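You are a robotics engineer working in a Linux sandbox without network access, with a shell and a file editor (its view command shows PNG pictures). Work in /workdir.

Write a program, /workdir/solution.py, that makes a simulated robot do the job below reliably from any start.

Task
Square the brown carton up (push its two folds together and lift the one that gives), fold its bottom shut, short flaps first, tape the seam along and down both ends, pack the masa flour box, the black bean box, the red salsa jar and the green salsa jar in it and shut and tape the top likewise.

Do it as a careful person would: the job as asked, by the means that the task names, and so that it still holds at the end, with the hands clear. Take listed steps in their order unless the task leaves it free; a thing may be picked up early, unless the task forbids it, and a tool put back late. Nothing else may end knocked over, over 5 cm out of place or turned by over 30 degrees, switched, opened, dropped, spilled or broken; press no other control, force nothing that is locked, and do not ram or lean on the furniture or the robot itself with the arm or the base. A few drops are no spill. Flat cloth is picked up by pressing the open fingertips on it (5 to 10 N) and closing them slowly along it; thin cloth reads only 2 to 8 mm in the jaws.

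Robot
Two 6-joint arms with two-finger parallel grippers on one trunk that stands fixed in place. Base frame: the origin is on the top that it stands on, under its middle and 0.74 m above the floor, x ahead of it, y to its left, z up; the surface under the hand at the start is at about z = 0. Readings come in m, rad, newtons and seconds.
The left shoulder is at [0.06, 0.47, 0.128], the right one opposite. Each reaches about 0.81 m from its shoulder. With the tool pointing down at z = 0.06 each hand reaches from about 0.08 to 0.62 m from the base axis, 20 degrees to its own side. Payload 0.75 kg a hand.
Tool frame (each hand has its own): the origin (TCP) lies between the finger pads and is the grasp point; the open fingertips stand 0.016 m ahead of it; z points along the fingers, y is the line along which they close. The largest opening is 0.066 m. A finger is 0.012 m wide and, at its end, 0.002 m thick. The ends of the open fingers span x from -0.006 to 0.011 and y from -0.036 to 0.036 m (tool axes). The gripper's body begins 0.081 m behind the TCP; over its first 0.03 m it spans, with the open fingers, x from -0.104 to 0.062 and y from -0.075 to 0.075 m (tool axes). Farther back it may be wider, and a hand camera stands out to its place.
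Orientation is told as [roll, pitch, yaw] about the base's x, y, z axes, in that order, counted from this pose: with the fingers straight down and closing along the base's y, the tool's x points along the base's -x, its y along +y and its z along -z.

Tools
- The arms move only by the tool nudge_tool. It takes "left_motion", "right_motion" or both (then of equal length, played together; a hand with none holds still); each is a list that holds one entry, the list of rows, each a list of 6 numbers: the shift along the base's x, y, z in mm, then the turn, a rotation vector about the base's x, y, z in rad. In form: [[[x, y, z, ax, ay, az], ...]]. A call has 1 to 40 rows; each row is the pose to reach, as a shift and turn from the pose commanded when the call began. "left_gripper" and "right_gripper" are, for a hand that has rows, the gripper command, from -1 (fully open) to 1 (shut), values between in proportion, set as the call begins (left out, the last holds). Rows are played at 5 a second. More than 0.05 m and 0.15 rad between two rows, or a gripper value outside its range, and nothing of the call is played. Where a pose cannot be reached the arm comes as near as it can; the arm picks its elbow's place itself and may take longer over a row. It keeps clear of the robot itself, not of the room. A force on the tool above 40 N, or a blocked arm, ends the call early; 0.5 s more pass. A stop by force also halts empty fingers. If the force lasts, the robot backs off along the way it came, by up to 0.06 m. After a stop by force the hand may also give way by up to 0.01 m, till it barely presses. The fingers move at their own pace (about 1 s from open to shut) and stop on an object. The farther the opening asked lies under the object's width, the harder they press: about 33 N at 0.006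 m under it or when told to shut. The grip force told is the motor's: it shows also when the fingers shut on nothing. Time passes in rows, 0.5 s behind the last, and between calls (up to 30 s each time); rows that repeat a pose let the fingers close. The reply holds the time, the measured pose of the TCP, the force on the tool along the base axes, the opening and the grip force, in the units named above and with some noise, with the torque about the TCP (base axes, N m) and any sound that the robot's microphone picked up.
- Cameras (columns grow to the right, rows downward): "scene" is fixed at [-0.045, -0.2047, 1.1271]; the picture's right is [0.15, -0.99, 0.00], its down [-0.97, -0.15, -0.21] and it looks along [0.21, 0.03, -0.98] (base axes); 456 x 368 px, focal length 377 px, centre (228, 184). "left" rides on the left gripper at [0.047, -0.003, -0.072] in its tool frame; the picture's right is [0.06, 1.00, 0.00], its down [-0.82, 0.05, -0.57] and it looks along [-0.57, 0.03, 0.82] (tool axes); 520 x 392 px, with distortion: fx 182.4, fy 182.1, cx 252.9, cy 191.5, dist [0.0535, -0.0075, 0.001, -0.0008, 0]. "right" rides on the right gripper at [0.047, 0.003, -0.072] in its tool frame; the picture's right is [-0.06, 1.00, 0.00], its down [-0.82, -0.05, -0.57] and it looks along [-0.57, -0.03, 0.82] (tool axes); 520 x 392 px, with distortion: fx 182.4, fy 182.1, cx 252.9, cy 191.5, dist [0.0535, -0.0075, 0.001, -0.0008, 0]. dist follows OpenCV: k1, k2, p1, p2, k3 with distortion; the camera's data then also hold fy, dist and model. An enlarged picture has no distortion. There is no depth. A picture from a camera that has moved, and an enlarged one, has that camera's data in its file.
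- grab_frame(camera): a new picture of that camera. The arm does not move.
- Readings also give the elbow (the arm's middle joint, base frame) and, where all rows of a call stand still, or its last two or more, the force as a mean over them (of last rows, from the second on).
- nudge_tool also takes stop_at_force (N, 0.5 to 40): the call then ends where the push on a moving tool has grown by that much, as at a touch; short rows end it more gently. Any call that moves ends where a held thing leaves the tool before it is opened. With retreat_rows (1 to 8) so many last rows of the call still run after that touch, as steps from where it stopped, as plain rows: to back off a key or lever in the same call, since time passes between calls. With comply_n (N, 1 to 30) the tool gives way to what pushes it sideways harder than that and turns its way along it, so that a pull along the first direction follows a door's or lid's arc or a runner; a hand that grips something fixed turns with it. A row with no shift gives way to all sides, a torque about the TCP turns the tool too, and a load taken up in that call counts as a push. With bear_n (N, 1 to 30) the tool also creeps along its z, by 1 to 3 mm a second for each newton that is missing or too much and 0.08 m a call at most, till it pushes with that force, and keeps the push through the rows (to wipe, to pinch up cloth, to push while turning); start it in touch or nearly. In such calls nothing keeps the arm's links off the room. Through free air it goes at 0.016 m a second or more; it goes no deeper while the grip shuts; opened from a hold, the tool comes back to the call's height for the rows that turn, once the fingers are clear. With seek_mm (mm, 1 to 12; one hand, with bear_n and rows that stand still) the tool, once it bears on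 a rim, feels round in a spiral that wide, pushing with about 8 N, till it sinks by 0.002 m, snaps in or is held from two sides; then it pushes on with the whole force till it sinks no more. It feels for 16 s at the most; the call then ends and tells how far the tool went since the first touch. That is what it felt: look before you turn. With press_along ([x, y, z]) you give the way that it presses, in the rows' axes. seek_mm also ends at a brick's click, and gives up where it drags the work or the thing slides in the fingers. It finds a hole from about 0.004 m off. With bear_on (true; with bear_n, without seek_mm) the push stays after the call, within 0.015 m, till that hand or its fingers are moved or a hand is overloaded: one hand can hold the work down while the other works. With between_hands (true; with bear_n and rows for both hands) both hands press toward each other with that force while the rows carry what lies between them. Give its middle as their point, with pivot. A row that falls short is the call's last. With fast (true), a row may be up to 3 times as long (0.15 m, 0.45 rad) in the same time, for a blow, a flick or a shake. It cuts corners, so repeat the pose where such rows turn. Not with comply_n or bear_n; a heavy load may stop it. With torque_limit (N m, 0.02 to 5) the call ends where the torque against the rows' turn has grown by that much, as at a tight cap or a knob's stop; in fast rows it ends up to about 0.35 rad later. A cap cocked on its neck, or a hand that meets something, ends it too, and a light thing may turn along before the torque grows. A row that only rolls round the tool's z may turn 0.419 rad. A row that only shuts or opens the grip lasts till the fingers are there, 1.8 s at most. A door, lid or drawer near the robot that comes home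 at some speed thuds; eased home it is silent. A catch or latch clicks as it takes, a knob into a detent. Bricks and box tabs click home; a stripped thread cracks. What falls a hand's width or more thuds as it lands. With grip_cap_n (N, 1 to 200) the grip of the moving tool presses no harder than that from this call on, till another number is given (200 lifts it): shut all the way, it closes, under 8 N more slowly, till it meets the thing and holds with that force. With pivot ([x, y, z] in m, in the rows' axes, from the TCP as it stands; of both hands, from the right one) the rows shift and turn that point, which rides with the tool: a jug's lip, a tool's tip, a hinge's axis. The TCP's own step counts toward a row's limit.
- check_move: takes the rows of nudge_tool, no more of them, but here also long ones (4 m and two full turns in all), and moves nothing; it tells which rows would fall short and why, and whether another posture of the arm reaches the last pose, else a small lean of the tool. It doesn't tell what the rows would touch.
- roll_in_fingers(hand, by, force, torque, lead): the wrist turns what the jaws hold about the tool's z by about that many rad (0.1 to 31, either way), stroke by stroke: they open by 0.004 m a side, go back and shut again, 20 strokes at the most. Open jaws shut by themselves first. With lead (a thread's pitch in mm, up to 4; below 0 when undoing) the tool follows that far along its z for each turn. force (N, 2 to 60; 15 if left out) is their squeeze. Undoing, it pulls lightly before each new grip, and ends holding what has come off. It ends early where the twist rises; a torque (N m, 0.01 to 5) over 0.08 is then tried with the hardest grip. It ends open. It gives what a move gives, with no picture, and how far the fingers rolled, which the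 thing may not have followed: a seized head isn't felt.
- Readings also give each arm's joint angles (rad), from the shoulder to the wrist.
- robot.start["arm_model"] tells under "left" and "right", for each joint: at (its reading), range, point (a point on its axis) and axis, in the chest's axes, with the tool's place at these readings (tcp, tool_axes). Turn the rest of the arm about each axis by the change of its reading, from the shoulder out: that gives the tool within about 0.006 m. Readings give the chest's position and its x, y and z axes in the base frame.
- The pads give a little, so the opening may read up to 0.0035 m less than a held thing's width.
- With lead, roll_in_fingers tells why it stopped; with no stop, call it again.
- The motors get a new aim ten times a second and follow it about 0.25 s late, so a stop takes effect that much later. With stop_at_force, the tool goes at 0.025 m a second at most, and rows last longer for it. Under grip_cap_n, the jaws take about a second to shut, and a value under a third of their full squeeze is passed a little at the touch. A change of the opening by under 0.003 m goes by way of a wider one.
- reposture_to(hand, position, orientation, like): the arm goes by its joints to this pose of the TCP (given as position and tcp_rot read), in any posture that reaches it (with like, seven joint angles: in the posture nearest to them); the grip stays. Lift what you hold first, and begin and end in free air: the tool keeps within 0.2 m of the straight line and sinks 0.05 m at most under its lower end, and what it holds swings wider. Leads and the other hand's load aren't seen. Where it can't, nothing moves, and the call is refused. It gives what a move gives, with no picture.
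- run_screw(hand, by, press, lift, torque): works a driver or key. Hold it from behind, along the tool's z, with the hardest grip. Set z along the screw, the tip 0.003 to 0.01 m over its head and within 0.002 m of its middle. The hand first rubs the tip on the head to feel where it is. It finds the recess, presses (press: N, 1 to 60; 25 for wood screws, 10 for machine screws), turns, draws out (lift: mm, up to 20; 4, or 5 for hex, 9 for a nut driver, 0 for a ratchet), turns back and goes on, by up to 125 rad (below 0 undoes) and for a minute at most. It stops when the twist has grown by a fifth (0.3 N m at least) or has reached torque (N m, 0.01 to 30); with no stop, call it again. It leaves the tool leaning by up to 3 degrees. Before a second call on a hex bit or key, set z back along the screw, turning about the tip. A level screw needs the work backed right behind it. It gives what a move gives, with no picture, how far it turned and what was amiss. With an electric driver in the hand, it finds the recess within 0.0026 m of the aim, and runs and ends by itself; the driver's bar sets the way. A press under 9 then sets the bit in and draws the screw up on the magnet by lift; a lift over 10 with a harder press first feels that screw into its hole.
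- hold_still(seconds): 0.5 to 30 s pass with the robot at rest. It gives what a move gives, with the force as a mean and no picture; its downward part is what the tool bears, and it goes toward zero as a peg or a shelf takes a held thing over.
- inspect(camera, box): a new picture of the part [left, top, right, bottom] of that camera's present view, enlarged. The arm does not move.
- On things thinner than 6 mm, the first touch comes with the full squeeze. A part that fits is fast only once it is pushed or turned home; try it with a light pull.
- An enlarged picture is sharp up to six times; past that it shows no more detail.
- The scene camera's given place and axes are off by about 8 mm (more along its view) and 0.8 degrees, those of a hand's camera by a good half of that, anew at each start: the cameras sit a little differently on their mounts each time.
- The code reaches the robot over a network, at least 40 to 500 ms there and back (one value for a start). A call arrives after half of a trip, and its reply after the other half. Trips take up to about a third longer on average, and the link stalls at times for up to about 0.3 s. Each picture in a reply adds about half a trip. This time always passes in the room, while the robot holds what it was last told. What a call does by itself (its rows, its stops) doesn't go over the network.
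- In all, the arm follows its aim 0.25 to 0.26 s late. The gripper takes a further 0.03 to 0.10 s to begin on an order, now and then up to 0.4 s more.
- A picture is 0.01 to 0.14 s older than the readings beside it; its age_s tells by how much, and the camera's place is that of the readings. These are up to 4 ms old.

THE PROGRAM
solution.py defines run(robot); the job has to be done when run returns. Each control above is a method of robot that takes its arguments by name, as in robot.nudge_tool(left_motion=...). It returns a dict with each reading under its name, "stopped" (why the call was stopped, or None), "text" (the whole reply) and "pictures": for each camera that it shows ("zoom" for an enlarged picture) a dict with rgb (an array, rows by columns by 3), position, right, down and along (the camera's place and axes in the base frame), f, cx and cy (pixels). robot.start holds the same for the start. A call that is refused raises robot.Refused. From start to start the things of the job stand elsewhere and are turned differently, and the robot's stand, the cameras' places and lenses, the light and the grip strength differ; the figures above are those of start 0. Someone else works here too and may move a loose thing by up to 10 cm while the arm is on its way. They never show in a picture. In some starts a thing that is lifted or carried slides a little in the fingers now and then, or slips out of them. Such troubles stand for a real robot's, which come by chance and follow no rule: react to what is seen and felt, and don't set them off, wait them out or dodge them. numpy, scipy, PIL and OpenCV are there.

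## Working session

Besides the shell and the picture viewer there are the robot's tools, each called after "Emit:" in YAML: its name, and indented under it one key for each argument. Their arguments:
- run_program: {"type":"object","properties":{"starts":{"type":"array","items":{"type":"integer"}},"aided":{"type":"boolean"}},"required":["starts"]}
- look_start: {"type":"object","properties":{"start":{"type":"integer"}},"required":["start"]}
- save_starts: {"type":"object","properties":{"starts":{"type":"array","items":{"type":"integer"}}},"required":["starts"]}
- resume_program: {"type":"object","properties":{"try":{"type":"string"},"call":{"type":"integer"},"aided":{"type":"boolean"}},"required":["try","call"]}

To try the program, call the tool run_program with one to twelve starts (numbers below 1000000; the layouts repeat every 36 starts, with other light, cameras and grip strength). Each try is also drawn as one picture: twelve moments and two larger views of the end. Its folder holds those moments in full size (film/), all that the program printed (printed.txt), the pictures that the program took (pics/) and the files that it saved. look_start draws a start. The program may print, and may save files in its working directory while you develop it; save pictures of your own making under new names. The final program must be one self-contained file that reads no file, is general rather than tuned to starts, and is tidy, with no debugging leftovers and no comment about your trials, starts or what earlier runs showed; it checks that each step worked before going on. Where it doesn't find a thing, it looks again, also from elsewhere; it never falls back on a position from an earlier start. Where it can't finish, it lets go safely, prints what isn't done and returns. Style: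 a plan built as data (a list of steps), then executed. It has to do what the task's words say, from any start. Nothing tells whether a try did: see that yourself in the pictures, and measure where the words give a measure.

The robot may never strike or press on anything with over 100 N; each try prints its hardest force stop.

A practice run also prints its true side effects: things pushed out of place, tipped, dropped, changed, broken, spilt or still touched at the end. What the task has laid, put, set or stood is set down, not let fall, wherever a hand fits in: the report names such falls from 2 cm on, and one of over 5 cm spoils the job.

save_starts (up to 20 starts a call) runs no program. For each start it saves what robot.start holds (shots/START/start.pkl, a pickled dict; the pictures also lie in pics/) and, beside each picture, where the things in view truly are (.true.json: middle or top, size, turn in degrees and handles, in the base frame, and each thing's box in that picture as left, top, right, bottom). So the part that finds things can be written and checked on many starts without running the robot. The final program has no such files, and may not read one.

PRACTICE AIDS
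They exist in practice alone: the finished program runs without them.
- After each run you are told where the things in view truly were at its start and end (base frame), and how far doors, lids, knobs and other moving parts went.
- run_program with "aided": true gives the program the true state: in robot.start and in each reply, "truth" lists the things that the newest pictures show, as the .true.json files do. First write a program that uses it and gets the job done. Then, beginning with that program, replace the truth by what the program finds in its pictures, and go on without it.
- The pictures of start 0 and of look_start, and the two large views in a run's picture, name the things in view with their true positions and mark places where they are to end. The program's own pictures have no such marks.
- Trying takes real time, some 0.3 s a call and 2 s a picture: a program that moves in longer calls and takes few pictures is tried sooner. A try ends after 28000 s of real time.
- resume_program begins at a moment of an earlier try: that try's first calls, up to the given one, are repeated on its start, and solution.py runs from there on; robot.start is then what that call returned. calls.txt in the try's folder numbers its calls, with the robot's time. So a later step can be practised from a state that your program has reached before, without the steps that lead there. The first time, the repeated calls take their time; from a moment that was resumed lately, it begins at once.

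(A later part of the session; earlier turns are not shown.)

```bash
cd /workdir && ls && wc -l dev/*.py && cat dev/go.py && cat mk.sh lg.sh
```

```text
__pycache__
calh.py
dev
dry.py
ed.py
f2.py
fitarm.py
lg.sh
lib.py
mk.sh
mont.py
off.py
offcal.py
pics
pr.sh
runs
shots
solution.py
start0
tmp
truthlib.py
   196 dev/calib.py
    33 dev/cam.py
   194 dev/dbg.py
    21 dev/e13.py
     4 dev/go.py
   185 dev/kin.py
    87 dev/plan.py
   269 dev/rig.py
   108 dev/see.py
    76 dev/space.py
   341 dev/steps.py
   349 dev/steps2.py
   315 dev/things.py
    17 dev/x1.py
   102 dev/xh.py
  2297 total


def run(robot):
    dev_run(robot, attempts=3)
#!/bin/bash
# mk.sh [dev files...]: with no arguments the final program is built
cd /workdir/dev
if [ $# = 0 ]; then cat $(cat parts.txt) > ../solution.py; else cat $(cat parts.txt) dbg.py "$@" > ../solution.py; fi
python3 -m py_compile ../solution.py
#!/bin/bash
# lg.sh run-glob [grep pattern] : log of a dev run
for d in $(ls -d /workdir/runs/$1*); do echo "== $d"; grep -E "${2:-SEE|STAGE|PRINT|!!|~~}" $d/log.txt | sed -e 's/backW=[0-9]* //; s/leftW=[0-9]* //; s/rightW=[0-9]*//; s/handle (-234, 37, 0)~//; s/centre (-141, 55, 0)~//; s/dev_run\///; s/  */ /g; s/, /,/g' | cut -c1-${3:-200}; done
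```

```bash
cd /workdir && cat dev/rig.py dev/plan.py
```

```text
# ---- Moving ----

OPEN = 0.066
# For each joint: how far it sags under the arm's weight, how far it sticks (bare, and for its sag), and its N m per rad.
GIVE = vec(0, 0.0312, 0.0276, 0.108, 0.084, 0)
FRICTION = vec(0.0048, 0.0026, 0.0079, 0.0021, 0.0017, 0.0044)
LOAD_FRICTION = vec(0, 0.52, 0.06, 0.18, 0.38, 0)
STIFFNESS = vec(70, 265, 227, 77, 99, 45)


def path_of(start, targets, speed=0.15, spin=0.6):
    """Poses at five a second on straight lines through the targets."""
    out = []
    for end in targets:
        d, a = apart(start, end)
        n = max(1, int(np.ceil(5 * max(d / speed, a / spin))))
        out += [blend(start, end, (i + 1) / n) for i in range(n)]
        start = end
    return out


class Arm:
    """What is known of one arm. Joint angles and poses are the true ones, after calibration."""

    def __init__(self, side, reading):
        self.side = side
        self.offset = np.zeros(6)
        self.lens = np.eye(4)
        self.lean = np.zeros(6)
        self.trim = np.zeros(6)
        self.holds = self.took = self.load = None
        self.burden = np.zeros(4)
        self.take(reading)
        self.resync()

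    def take(self, reading):
        self.raw = np.delete(reading[self.side + '_joint angles'], 2) * SIGN[self.side]
        turn = Rot.from_euler('xyz', reading[self.side + '_tcp_rot']).as_matrix() @ DOWN
        self.told = pose(reading[self.side + '_position'], turn)
        self.gap = reading[self.side + '_finger_gap']
        self.squeeze = reading[self.side + '_grasp_force']
        self.force = np.array(reading[self.side + '_wrist_force'])

    def sag(self, q):
        """How far the soft joints hang beyond their command; the burden is a place on the tool and a share of the hand's weight."""
        T, points, axes = chain(self.side, q)
        levers = (0.37 * vec(0, 1, 0, 0, 0, 0)[:, None] * (points[2] - points) + 0.21 * vec(0, 1, 1, 0, 0, 0)[:, None] * (points[3] - points)
                  + at(T, vec(-0.015, 0, -0.125)) - points + self.burden[3] * (at(T, self.burden[:3]) - points))
        return -np.cross(axes, levers)[:, 2] * GIVE

    def resync(self):
        """After a stop the command is the pose that the arm stands in."""
        self.cmd, self.goal, self.anchored = self.told, self.q, False
        self.lean, self.trim = np.zeros(6), np.zeros(6)

    @property
    def q(self):
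        return self.raw + self.offset

    @property
    def T(self):
        return fk(self.side, self.q) @ inv(fk(self.side, self.raw)) @ self.told

    @property
    def aimed(self):
        return fk(self.side, self.goal)

    def solve(self, poses, near=None):
        """Joint angles along a path of poses."""
        out, q = [], self.goal if near is None else near
        for T in poses:
            q = ik(self.side, T, q)
            if margin(None if q is None else q - self.offset) < 0.01:
                raise Trouble('the %s arm cannot reach %s' % (self.side, np.round(T[:3, 3], 3)))
            out.append(q)
        return out

    def pressing(self, T, force, point=(0, 0, 0.017)):
        """The pose to aim at so that the tool, held up at T, pushes with this force at one of its points."""
        q = ik(self.side, T, self.goal)
        if q is None:
            return T
        _, points, axes = chain(self.side, q)
        return fk(self.side, q + np.cross(axes, at(T, point) - points) @ force / STIFFNESS)

    def swing(self, corners):
        """Joint angles along straight lines in joint space."""
        out = []
        for start, end in zip([self.goal] + corners, corners):
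            P = [fk(self.side, q) for q in np.linspace(start, end, 11)]
            d, a = np.max([apart(A, B) for A, B in zip(P, P[1:])], 0) * 10
            n = int(max(d / 0.042, a / 0.135, np.abs(end - start).max() / 0.17)) + 1
            out += list(np.linspace(start, end, n + 1)[1:])
        return out

    def commands(self, joints):
        """Poses to command so that the joints, soft and sticky, pass through these angles."""
        out = []
        for q in joints:
            sag = self.sag(q)
            friction = FRICTION + LOAD_FRICTION * abs(sag)
            self.lean = np.clip(self.lean + 5 * (q - self.goal) / friction, -1, 1)
            self.goal = q
            out.append(fk(self.side, q - self.offset - sag + self.lean * friction + self.trim))
        return out


class Rig:
    """The robot's controls, in true poses."""

    def __init__(self, robot):
        self.robot = robot
        self.arms = {s: Arm(s, robot.start) for s in SIDES}
        self.left, self.right = self.arms['left'], self.arms['right']
        self.lenses = {name: Camera(robot.start['pictures'][name]) for name in ('scene', *SIDES)}
        self.scene = self.lenses['scene']
        self.tints = {name: table_tint(lens) for name, lens in self.lenses.items()}
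        self.mounts = {s: inv(self.arms[s].told) @ self.lenses[s].told for s in SIDES}
        self.heard = ''
        self.boxes = dict(FIXTURES)

    def call(self, name, **args):
        try:
            reply = getattr(self.robot, name)(**args)
        except self.robot.Refused as refusal:
            for arm in self.arms.values():
                arm.resync()
            raise Trouble('%s was refused (%s)' % (name, refusal))
        if 'left_position' in reply:
            for arm in self.arms.values():
                arm.take(reply)
        return reply

    def play(self, joints, gaps=None):
        """Runs the arms together through lists of joint angles."""
        n = max(len(j) for j in joints.values())
        cmds = {a: a.commands(list(j) + [j[-1]] * (n - len(j))) for a, j in joints.items()}
        rows, last = {a: [] for a in cmds}, {a: a.cmd for a in cmds}
        for i in range(n):
            steps = [apart(last[a], c[i]) for a, c in cmds.items()]
            k = int(max(max(d / 0.049, t / 0.147) for d, t in steps)) + 1
            for a, c in cmds.items():
                rows[a] += [blend(last[a], c[i], (j + 1) / k) for j in range(k)]
                last[a] = c[i]
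        self.heard = ''
        for i in range(0, len(rows[a]), 40):
            args = {}
            for a, poses in rows.items():
                args[a.side + '_motion'] = [[
                    np.r_[(T[:3, 3] - a.cmd[:3, 3]) * 1000, rotvec(T[:3, :3] @ a.cmd[:3, :3].T)].round(5).tolist()
                    for T in poses[i:i + 40]]]
                a.cmd = poses[i:i + 40][-1]
                if gaps and a in gaps:
                    args[a.side + '_gripper'] = float(1 - 2 * np.clip(gaps[a] / OPEN, 0, 1))
            reply = self.call('nudge_tool', **args)
            self.heard += reply['text']
            if reply['stopped'] or 'out of reach' in reply['text']:
                for a in rows:
                    a.resync()
                raise Trouble('a move ended early (%s)' % (reply['stopped'] or 'out of reach'))

    def move(self, arm, *targets, speed=0.15, spin=0.6):
        self.play({arm: arm.solve(path_of(arm.aimed, targets, speed, spin))})

    def move_both(self, *pairs, speed=0.15, spin=0.6):
        """The left and the right hand through pairs of targets, arriving at each pair together."""
        paths, last = {self.left: [], self.right: []}, (self.left.aimed, self.right.aimed)
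        for pair in pairs:
            n = max(len(path_of(A, [B], speed, spin)) for A, B in zip(last, pair))
            for path, A, B in zip(paths.values(), last, pair):
                path += [blend(A, B, (i + 1) / n) for i in range(n)]
            last = pair
        self.play({a: a.solve(p) for a, p in paths.items()})

    def other(self, arm):
        return self.left if arm is self.right else self.right

    def space(self, arm, without=()):
        other = self.other(arm)
        boxes = {name: box for name, box in self.boxes.items() if name not in without}
        return Space(arm.side, boxes, balls(other.side, other.goal, other.load), arm.load)

    def posture(self, arm, poses):
        """The joint angles nearest to the present ones from which the tool can pass through these poses."""
        path = [poses[0]] + path_of(poses[0], poses[1:])
        for q in sorted(postures(arm.side, poses[0]), key=lambda q: length([arm.goal, q])):
            try:
                joints = arm.solve(path, q)
            except Trouble:
                continue
            if len(joints) < 2 or np.abs(np.diff(joints, axis=0)).max() < 0.6:
                return q
        raise Trouble('the %s arm cannot reach %s' % (arm.side, np.round(poses[-1][:3, 3], 3)))

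    def travel(self, arm, goal, *onward, gap=None):
        """Goes round what is in the way, to joint angles or to a pose from which the onward poses are reached."""
        q = goal if goal.ndim == 1 else self.posture(arm, [goal, *onward])
        gaps = None if gap is None else {arm: gap}
        if gap is None and arm.anchored and np.abs(arm.goal - q).max() < 0.001:
            return
        for last in (False, False, True):
            try:
                if not arm.anchored or apart(arm.T, arm.aimed)[0] > 0.007:
                    self.anchor(arm, arm.q)
                corners, start, arm.trim = [], arm.goal, np.zeros(6)
                for end in self.space(arm).route(arm.goal, q):
                    if start[4] * end[4] < 0:
                        before, after = np.clip((start[4] - np.sign(start[4]) * vec(0.25, -0.25)) / (start[4] - end[4]), 0, 1)
                        self.play({arm: arm.swing(corners + [start + (end - start) * before])}, gaps)
                        self.anchor(arm, start + (end - start) * after)
                        corners = []
                    corners.append(end)
                    start = end
                self.play({arm: arm.swing(corners) + [q]}, gaps)
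                if np.abs(arm.q - q).max() > 0.2:
                    arm.resync()
                    raise Trouble('the %s arm ended in another posture' % arm.side)
                return
            except Trouble:
                if last or (arm.load is not None and arm.gap < 0.01):
                    raise

    def travel_both(self, pairs, gaps=(OPEN, OPEN)):
        """Each hand in turn to the first of these pairs of poses."""
        for i, arm in ((1, self.right), (0, self.left)):
            self.travel(arm, *[pair[i] for pair in pairs], gap=gaps[i])

    def anchor(self, arm, q):
        """Commands joint angles outright; this also takes the wrist through its stretched posture."""
        arm.trim = np.zeros(6)
        T = arm.commands([q])[0]
        self.call('reposture_to', hand=arm.side, position=T[:3, 3].tolist(),
                  orientation=Rot.from_matrix(T[:3, :3] @ DOWN).as_euler('xyz').tolist(),
                  like=np.insert((q - arm.offset) * SIGN[arm.side], 2, 0).tolist())
        arm.cmd, arm.anchored = T, True

    def settle(self, *arms, within=0.0015, tries=2):
        """Takes out what the joints have fallen short by, in free air."""
        for _ in range(tries):
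            off = [a for a in arms if apart(a.T, a.aimed)[0] > within]
            if not off:
                return
            for a in off:
                error = a.goal - a.q
                a.lean = np.where(abs(error) > 0.002, np.sign(error), a.lean)
                a.trim += np.clip(error, -0.01, 0.01) * 0.8
            self.play({a: [a.goal] for a in off})

    def grip(self, arm, gap):
        self.play({arm: [arm.goal] * 4}, {arm: gap})

    def place_of(self, name):
        if name == 'scene':
            return self.scene.T
        return self.arms[name].T @ self.mounts[name] @ self.arms[name].lens

    def look(self, name, around):
        """A picture from a camera, enlarged to the given points."""
        lens, place = self.lenses[name], self.place_of(name)
        size = vec(*lens.rgb.shape[1::-1])
        px = np.clip(lens.project(np.reshape(around, (-1, 3)), place), 0, size)
        half = size / 2 * np.clip((np.ptp(px, axis=0) / size).max(), 1 / 6, 1)
        middle = np.clip((px.min(0) + px.max(0)) / 2, half, size - half)
        box = np.r_[middle - half, middle + half].round().astype(int).tolist()
        view = View(self.call('inspect', camera=name, box=box)['pictures']['zoom'], self.tints[name])
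        view.T = self.place_of(name)
        return view


# ---- The plan ----

def lay_down(job, arm):
    """Puts what a hand still holds back where it was taken from."""
    job.anchor(arm, arm.q)
    name = arm.holds
    if name == 'gun' and arm.gap > 0.01:
        put_gun_back(job)
    elif name in GOODS and arm.gap > 0.01:
        job.travel(arm, shift(arm.took, 0.03 * Z), arm.took)
        job.move(arm, arm.took, speed=0.05)
        job.note_good(name, ground(job.places[name]))


def let_go(job, arm):
    if arm.holds == 'gun':
        job.gun_dropped = True
        job.note_gun(job.places['gun'])
    job.anchor(arm, arm.q)
    release(job, arm, OPEN)
    job.move(arm, shift(arm.aimed, 0.02 * Z - 0.04 * arm.aimed[:3, 2]), speed=0.08)


def back_off(job):
    """Lays down what the hands hold and takes them clear of the work."""
    for step, *args in [(step, arm) for step in (lay_down, let_go) for arm in (job.right, job.left)] + [(Job.rest,)]:
        try:
            step(job, *args)
        except Exception as trouble:
            print('While backing off: %s.' % trouble)
    job.pressed = False


def sealing(side):
    """The stages that shut and tape the side of the carton that is up."""
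    take_gun = [(locate_gun,), (raise_gun,)]
    return [
        Stage('shut the ' + side, [(bring_to_spot,), (fold_short_flaps,), (fold_long_flaps,), (hold_seam,)]),
        Stage('tape the ' + side, [(hold_seam,), *take_gun, (tape_far_end,), (tape_seam,), (tape_near_end,)]),
        Stage('put the tape gun back', [(put_gun_back,)]),
        Stage('bring an end without tape to the front', [(swap_ends,), (bring_to_spot,)]),
        Stage('tape the other end of the ' + side, [(bring_to_spot,), (press_seam, 0.07), *take_gun, (overlap,), (tape_near_end,)], near_end_is_bare),
        Stage('put the tape gun back', [(put_gun_back,)], gun_is_out),
    ]


# A stage is a list of steps with their arguments. After trouble the hands back off and the stage begins again.
Stage = namedtuple('Stage', 'what steps needed', defaults=[lambda job: True])
PLAN = [
    Stage('calibrate the arms and cameras', [(calibrate,)]),
    Stage('find the things', [(survey,)]),
    Stage('clear the table', [(clear_table,)]),
    Stage('square the carton up', [(slide_to_middle,), (square_up,)]),
    Stage('stand the carton on its top', [(stand_up,)]),
    Stage('crease the short bottom flaps', [(Job.see_carton,), (crease_short_flaps,)]),
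    *sealing('bottom'),
    Stage('turn the carton over', [(bring_to_spot,), (turn_over,)]),
    Stage('open the top', [(bring_to_spot,), (open_wide,)]),
    *[Stage('pack the ' + name, [(pack, name)]) for name in GOODS],
    *sealing('top'),
    Stage('take the hands clear', [(Job.rest,)]),
]
ATTEMPTS = 5


def perform(job, stage):
    """Runs one stage; False if it fails every time."""
    for _ in range(ATTEMPTS):
        try:
            for step, *args in stage.steps:
                step(job, *args)
            return True
        except Exception as trouble:
            print('Could not %s: %s.' % (stage.what, trouble))
        back_off(job)
    return False


def run(robot):
    job = Job(robot)
    for i, stage in enumerate(PLAN):
        if stage.needed(job) and not perform(job, stage):
            print('Not done: %s.' % '; '.join(later.what for later in PLAN[i:]))
            return
    print('The carton is packed and taped.')
```

```bash
cd /workdir && cat dev/things.py
```

```text
# ---- The things ----

MASA, BEANS, RED_JAR, GREEN_JAR = 'masa flour box', 'black bean box', 'red salsa jar', 'green salsa jar'
JARS = (RED_JAR, GREEN_JAR)
GOODS = {MASA: ('yellow', vec(0.085, 0.045, 0.075)), BEANS: ('blue', vec(0.07, 0.04, 0.065)),
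         RED_JAR: ('gold', vec(0.054, 0.054, 0.072)), GREEN_JAR: ('gold', vec(0.054, 0.054, 0.072))}
LOOKALIKES = {'card': ('leaflet', 'gun'), 'red or orange': ('leaflet',), 'yellow': JARS, 'gold': (MASA, *JARS), 'blue': ()}

# The carton's frame lies amid its walls, with x along the seam. For each upper flap: the way it folds, how far its
# crease lies from the middle and above it, and its half width.
FLAPS = {'near': (X, 0.105, 0.047, 0.075), 'far': (-X, 0.105, 0.047, 0.075),
         'right': (Y, 0.075, 0.051, 0.105), 'left': (-Y, 0.075, 0.051, 0.105)}
USUAL_FLAPS = [(0, 0, 0, 0), (50, 50, 0, 0), (85, 85, 45, 0), (87, 87, 45, 45), (90, 90, 90, 90), (-16, -16, -42, -42), (45, 45, -42, -42)]
CARD, FLAP, TOP = 0.0035, 0.075, 0.054
ON_FLAPS, ON_BOTTOM = 0.126, 0.0525
BLANK = block((-0.126, -0.181, 0), (0.126, 0.181, 0.01))[None]

# The gun's frame lies amid its roller, with x away from the handle, y toward the roll, and z up when it lies.
HANDLE, ROLL = block((-0.291, 0.026, -0.017), (-0.156, 0.048, 0.016)), vec(-0.103, 0.062, 0)
GUN = np.array([np.resize(HANDLE, (32, 3)), disc(*ROLL[:2], 0.053, -0.024, 0.024)])
GUN_RED = np.array([np.resize(block((-0.25, 0.0267, -0.017), (-0.166, 0.0473, 0.016)), (32, 3)), disc(*ROLL[:2], 0.037, 0.023, 0.0235)])
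GUN_MIDDLE = vec(-0.141, 0.055, 0)
GUN_GRIP = pose((-0.175, 0.037, -0.004), aim(-Z, -X))
GUN_BALLS = np.array([(0, 0, 0.018, 0.014), (0, 0, -0.018, 0.014), (-0.04, 0.02, 0, 0.035)]
                     + [(x, 0.037, 0, 0.02) for x in (-0.215, -0.245, -0.275)]
                     + [(*(ROLL + 0.026 * heading(a)), 0.032) for a in np.arange(6) * np.pi / 3])


def shape_of(name):
    """The shape of one of the goods at (x, y, turn); of a jar, only the lid."""
    size = GOODS[name][1]
    piece = disc(0, 0, 0.0258, size[2] - 0.01, size[2]) if name in JARS else block(size * (-0.5, -0.5, 0), size * (0.5, 0.5, 1))
    return lambda x: at(flat(x), piece[None])


def blank_shape(x):
    return at(flat(x), BLANK)


def gun_shape(x):
    """The lying gun, by the place of its roll."""
    return at(flat(x, 0.03), GUN - ROLL)


def gun_grip_at(x):
    """The tool's pose in the gun's frame after a slide along the handle, a slide across it, a swing and a twist."""
    return pose(GUN_GRIP[:3, 3] + (x[0], 0, x[1]), rz(x[3]) @ ry(x[2]) @ GUN_GRIP[:3, :3])


def tube_shape(x):
    """The carton as it lies on a long wall at (x, y, turn), with its short walls raised by an angle."""
    up = 2 * 0.075 * vec(0, -np.cos(x[3]), np.sin(x[3]))
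    folds = np.array([0.105 * Y, 0.105 * Y + up, up - 0.105 * Y, -0.105 * Y]) + CARD * Z
    pieces = [[p + end * half * X + out * np.cross(unit(b - a), X) for p in (a, b) for end in (-1, 1) for out in (0, CARD)]
              for a, b, half in zip(folds, np.roll(folds, -1, 0), (0.122, 0.126, 0.122, 0.126))]
    return at(flat(x), pieces)


def on_flap(name, angle, radius, out=0.0):
    """A point in the carton's frame, this far along a flap that is folded in by some degrees, and this far outside it."""
    d, half, height, _ = FLAPS[name]
    c, s = np.cos(rad(angle)), np.sin(rad(angle))
    return height * Z - half * d + radius * (c * Z + s * d) + out * (s * Z - c * d)


def carton_shape(x, level):
    """The standing carton at (x, y, turn) with its middle at this level; then its shear and its upper flaps' angles."""
    pieces = []
    for (name, (d, half, height, width)), angle in zip(FLAPS.items(), x[4:]):
        ends = [side * np.cross(Z, d) for side in (-1, 1)]
        pieces.append([end * (width + CARD) + z * Z - (half + out) * d for end in ends for z in (-level, height) for out in (0, CARD)])
        pieces.append([end * width + on_flap(name, angle, r, out) for end in ends for r in (0, FLAP) for out in (0, CARD)])
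    if level == ON_BOTTOM:
        pieces.append(block((-0.105, -0.075, -level), (0.105, 0.075, -0.045)))
    return at(flat(x, level), np.array(pieces) @ np.array([[1, 0, 0], [x[3], 1, 0], [0, 0, 1]]))


SPOT = vec(0.228, 0.015, rad(23))
REST = {'left': vec(-0.55, -0.55, 1.95, 0, 1.55, 0), 'right': vec(0.35, -0.75, 2.1, 0, 1.6, 0)}
# Places from which a hand looks down on the table.
STATIONS = (('left', vec(0.27, 0.08, 0.3)), ('right', vec(0.27, -0.3, 0.3)), ('left', vec(0.42, 0.45, 0.3)),
            ('left', vec(0.17, 0.12, 0.26)), ('right', vec(0.2, -0.15, 0.26)), ('right', vec(0.35, -0.15, 0.3)))


class Job(Rig):
    """The robot together with what it knows of the things on the table."""

    def __init__(self, robot):
        super().__init__(robot)
        self.places, self.pieces, self.packed, self.stuck = {}, {}, [], set()
        self.blank = self.tube = self.carton = self.flaps = None
        self.gun_home = self.gun_grip = self.gun_seen = self.gun_zero = None
        self.pressed = self.gun_dropped = self.far_end_tried = False

    def note(self, name, place, pieces, box, size):
        self.places[name], self.pieces[name], self.boxes[name] = place, pieces, (box, vec(*size))

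    def forget(self, *names):
        for name in names:
            self.pieces.pop(name, None)
            self.boxes.pop(name, None)

    def sight(self, views, colour, without=()):
        return Sight(views, colour, [self.pieces[n] for n in LOOKALIKES[colour] if n in self.pieces and n not in without])

    def rest(self):
        for arm in sorted(self.arms.values(), key=lambda arm: -arm.T[2, 3]):
            self.travel(arm, REST[arm.side])

    def watch(self, arm, target):
        """Takes a free hand to where its camera looks down on a place from the arm's own side."""
        for turn in (0, -0.3, 0.3, -0.6, 0.6):
            eye = vec(*target[:2], 0.35) + 0.25 * heading(bearing(SHOULDER[arm.side] - target) + turn)
            R = sighting(target - eye, 0, 0.4)
            q = ik(arm.side, pose(eye - R @ self.mounts[arm.side][:3, 3], R))
            if margin(q) > 0.1 and self.space(arm).gaps(q).min() > 0.02:
                return self.travel(arm, q, gap=OPEN)

    def search(self, what, near, find, arms=None):
        """Gathers views, from the stations nearest to a place first, until `find` is content with them."""
        sides = [arm.side for arm in arms or self.arms.values()]
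        for side in sides:
            self.travel(self.arms[side], REST[side])
        region = corners((0.22, -0.1, 0.03), vec(0.26, 0.45, 0.03))
        views = [self.look('scene', np.vstack([region, corners(near, 0.1)]))]
        for side, p in sorted((s for s in STATIONS if s[0] in sides), key=lambda station: np.linalg.norm(station[1] - near)):
            self.travel(self.arms[side], pose(p, DOWN), gap=OPEN)
            views.append(self.look(side, corners(p * (1, 1, 0), vec(0.3, 0.6, 0))))
            self.travel(self.arms[side], REST[side])
            if find(views):
                return
        raise Trouble('%s could not be found' % what)

    # The goods

    def note_good(self, name, x):
        size = GOODS[name][1]
        box = (0, 0, size[2] / 2 - 0.022, 0.027) if name in JARS else (*size / 2, 0)
        self.note(name, flat(x), shape_of(name)(x), flat(x, size[2] / 2), box)

    def in_carton(self, x):
        return bool(self.packed) and (abs(at(inv(self.carton), (x[0], x[1], 0))[:2]) < (0.105, 0.075)).all()

    def find_goods(self, views):
        """Finds all goods that are not packed yet; False if one is missing."""
        for names in ((BEANS,), (MASA,), JARS):
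            names = [name for name in names if name not in self.packed]
            if not names:
                continue
            (colour, size), shape = GOODS[names[0]], shape_of(names[0])
            sight, found = self.sight(views, colour, JARS), []
            for x in sight.search(shape, size[2], size[0], [0] if names[0] in JARS else np.arange(6) * np.pi / 6):
                if sight.match(shape(x)) > 0.6 and not self.in_carton(x) and all(np.hypot(*(x - y)[:2]) > 0.04 for y in found):
                    found.append(x)
            if len(found) < len(names):
                return False
            reds = Sight(views, 'red')
            found = sorted(found[:len(names)], key=lambda x: -sum(
                (m.clip(0) * view.outline(disc(x[0], x[1], 0.027, 0, 0.06)[None])).sum() for view, m in zip(views, reds.maps)))
            for name, x in zip(names, found):
                self.note_good(name, x)
        return True

    def survey_goods(self, near):
        self.search('one of the goods', near, self.find_goods)

    def recount_goods(self):
        """Looks for the goods anew if one of them has been lost."""
        for name in GOODS:
            if name not in self.pieces:
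                self.survey_goods(self.places[name][:3, 3])

    def see_good(self, arm, name):
        """Measures one of the goods from the hand above it; False if it is not where it was."""
        (colour, size), shape, place = GOODS[name], shape_of(name), self.places[name]
        view = self.look(arm.side, corners(at(place, size[2] * Z), vec(0.07, 0.07, 0)))
        for views in ([view], [view, None]):
            sight = self.sight([v or self.look('scene', corners(place[:3, 3], 0.1)) for v in views], colour, [name])
            x = sight.fit(shape, ground(place), (0.008, 0.008, 0.15))
            if sight.match(shape(x)) > 0.8 and apart(flat(x), place)[0] < 0.03:
                self.note_good(name, x)
                return True
        return False

    def see_packed(self, name, foot):
        """Looks whether one of the goods stands in the carton with its foot about here."""
        (colour, size), top = GOODS[name], foot + GOODS[name][1][2] * Z

        def shape(x):
            return shape_of(name)(x).clip((-9, -9, size[2] - 0.01)) + foot[2] * Z

        sight = self.sight([self.look('scene', corners(top, 0.08))], colour, [name])
        x = sight.fit(shape, (*foot[:2], ground(self.carton)[2]), (0.005, 0.005, 0.1))
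        if sight.match(shape(x)) < 0.3 or np.hypot(*(x - foot)[:2]) > 0.025:
            return False
        self.packed.append(name)
        self.pieces[name] = shape_of(name)(x) + foot[2] * Z
        return True

    # The gun

    def note_gun(self, G):
        self.note('gun', G, at(G, GUN), G @ pose((-0.073, 0.052, 0)), (0.086, 0.064, 0.029, 0))
        self.boxes['handle'] = (G @ pose(HANDLE.mean(0)), vec(*np.ptp(HANDLE, axis=0) / 2, 0))

    def find_gun(self, views):
        sight = self.sight(views, 'red or orange')
        for x in sight.search(gun_shape, 0.054, 0.09, np.arange(18) * np.pi / 9):
            if sight.match(gun_shape(x)) > 0.6 and sight.match(gun_shape(x)[:1]) > 0.4:
                self.note_gun(flat(x, 0.03) @ pose(-ROLL))
                return True
        return False

    def see_gun(self):
        """Measures the lying gun from the right hand above it; False if it is not about where it was."""
        around = self.pieces['gun'].reshape(-1, 3)
        around = around + 0.04 * np.sign(around - around.mean(0))
        sight = self.sight([self.look(name, around) for name in ('right', 'scene')], 'red or orange')
        x = sight.fit(gun_shape, ground(self.places['gun'] @ pose(ROLL)), (0.01, 0.01, 0.08))
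        if sight.match(gun_shape(x)) < 0.5 or sight.match(gun_shape(x)[:1]) < 0.7:
            return False
        self.note_gun(flat(x, 0.03) @ pose(-ROLL))
        return True

    def see_gun_grip(self, known=None):
        """Measures how the gun has slid and swung between the right fingers; a known grip sets the zero for that."""
        arm = self.right
        view = self.look('right', at(arm.T, corners((0, 0, 0.02), 0.2)))
        sight = Sight([view], 'red')
        sight.maps[0] += sight.maps[0].clip(0) - view.evidence('red or orange').clip(0)

        def shape(x):
            return at(arm.T @ inv(gun_grip_at(x)), GUN_RED + vec(x[4], 0)[:, None, None] * Y)

        starts = [np.zeros(5)] if known is not None else [self.gun_seen + (0, 0, swing, 0, 0) for swing in (0, -0.15, 0.15)]
        fits = (sight.fit(shape, start, (0.004, 0.003, 0.05, 0.02, 0.001)) for start in starts)
        x = next((x for x in fits if sight.match(shape(x)) > 0.8), None)
        if x is None:
            raise Trouble('the tape gun does not sit well in the hand')
        if known is not None:
            self.gun_zero = x[:4] - known
        self.gun_seen, self.gun_grip = x, gun_grip_at(x[:4] - self.gun_zero)
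        arm.load = np.c_[at(inv(self.gun_grip), GUN_BALLS[:, :3]), GUN_BALLS[:, 3]]

    # The carton

    def carton_views(self, pieces, watchers, border=0.045):
        """Views of the carton from the scene camera and both hands, of which these go to watch it first."""
        points = pieces.reshape(-1, 3)
        middle = (points.min(0) + points.max(0)) / 2
        for arm in sorted(watchers, key=lambda arm: -arm.T[2, 3]):
            self.watch(arm, middle)
        around = points + border * np.sign(points - middle)
        return [self.look(name, around) for name in ('scene', *(arm.side for arm in watchers))]

    def still_there(self, arm, name):
        """Looks whether the carton is where it was last seen."""
        pieces = self.pieces[name]
        around = corners(pieces.mean((0, 1)), 0.25)
        return self.sight([self.look(camera, around) for camera in ('scene', arm.side)], 'card').match(pieces) > 0.7

    def find_blank(self, views):
        sight = self.sight(views, 'card')
        for x in sight.search(blank_shape, 0.01, 0.2, np.arange(-4, 4) * np.pi / 8)[:1]:
            if sight.match(blank_shape(x)) > 0.75:
                self.blank = vec(x[0], x[1], wrap(2 * x[2]) / 2)
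                self.note('carton', flat(self.blank), blank_shape(x), flat(x), (0.126, 0.181, 0.011, 0))
                return True
        return False

    def note_tube(self, x):
        self.tube = vec(*x)
        lean = 0.075 * np.cos(x[3])
        self.note('carton', flat(x), tube_shape(x), flat(x) @ pose((0, -lean, 0)), (0.126, 0.108 + abs(lean), 0.007 + 0.15 * np.sin(x[3]), 0))

    def find_tube(self, views, guess):
        sight = self.sight(views, 'card')
        x = max((sight.fit(tube_shape, guess + (0, dy, 0, 0), (0.015, 0.015, 0.1, 0.15)) for dy in (0, -0.05)),
                key=lambda x: sight.score(tube_shape(x)))
        if sight.match(tube_shape(x)) < 0.75 or not rad(55) < x[3] < rad(125):
            return False
        self.note_tube(x)
        return True

    def note_carton(self, place, flaps):
        """The standing carton's frame, and its upper flaps' angles in the order of FLAPS."""
        self.carton, self.flaps = place, dict(zip(FLAPS, flaps))
        pieces = carton_shape((*ground(place), 0, *flaps), place[2, 3])
        own = at(inv(place), pieces.reshape(-1, 3))
        self.note('carton', place, pieces, place @ pose((own.max(0) + own.min(0)) / 2), (*np.ptp(own, axis=0) / 2, 0))

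    def see_carton(self, watchers=None):
        """Measures the standing carton and its upper flaps, beginning with what is expected of them."""
        level, start = self.carton[2, 3], vec(*ground(self.carton), 0, *self.flaps.values())

        def shape(x):
            return carton_shape(np.minimum(x, 93), level)

        def as_expected(y):
            return shape((*y, *start[3:]))

        for wide in (False, True):
            views = self.carton_views(self.pieces['carton'], self.arms.values() if watchers is None else watchers, 0.16 if wide else 0.045)
            sight = self.sight(views, 'card')
            places = sight.search(as_expected, level + TOP, 0.15, start[2] + np.arange(-3, 3) * np.pi / 6) if wide else []
            place = max(places + [sight.fit(as_expected, start[:3], (0.015, 0.015, 0.09))], key=lambda y: sight.score(as_expected(y)))
            usual = max(USUAL_FLAPS, key=lambda flaps: sight.score(shape((*place, 0, *flaps))))
            fits = [sight.fit(shape, (*place, 0, *flaps), (0.005, 0.005, 0.03, 0.04, 15, 15, 15, 15), vec(0, 0, 0, 1, 1, 1, 1, 1) * 0.3)
                    for flaps in [start[4:]] + [usual] * bool(abs(usual - start[4:]).max() > 15)]
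            x = max(fits, key=lambda x: sight.score(shape(x)))
            if sight.match(shape(x)) > 0.8:
                return self.note_carton(flat(x, level), np.minimum(x[4:], 93))
        raise Trouble('the carton does not stand as it should')
```

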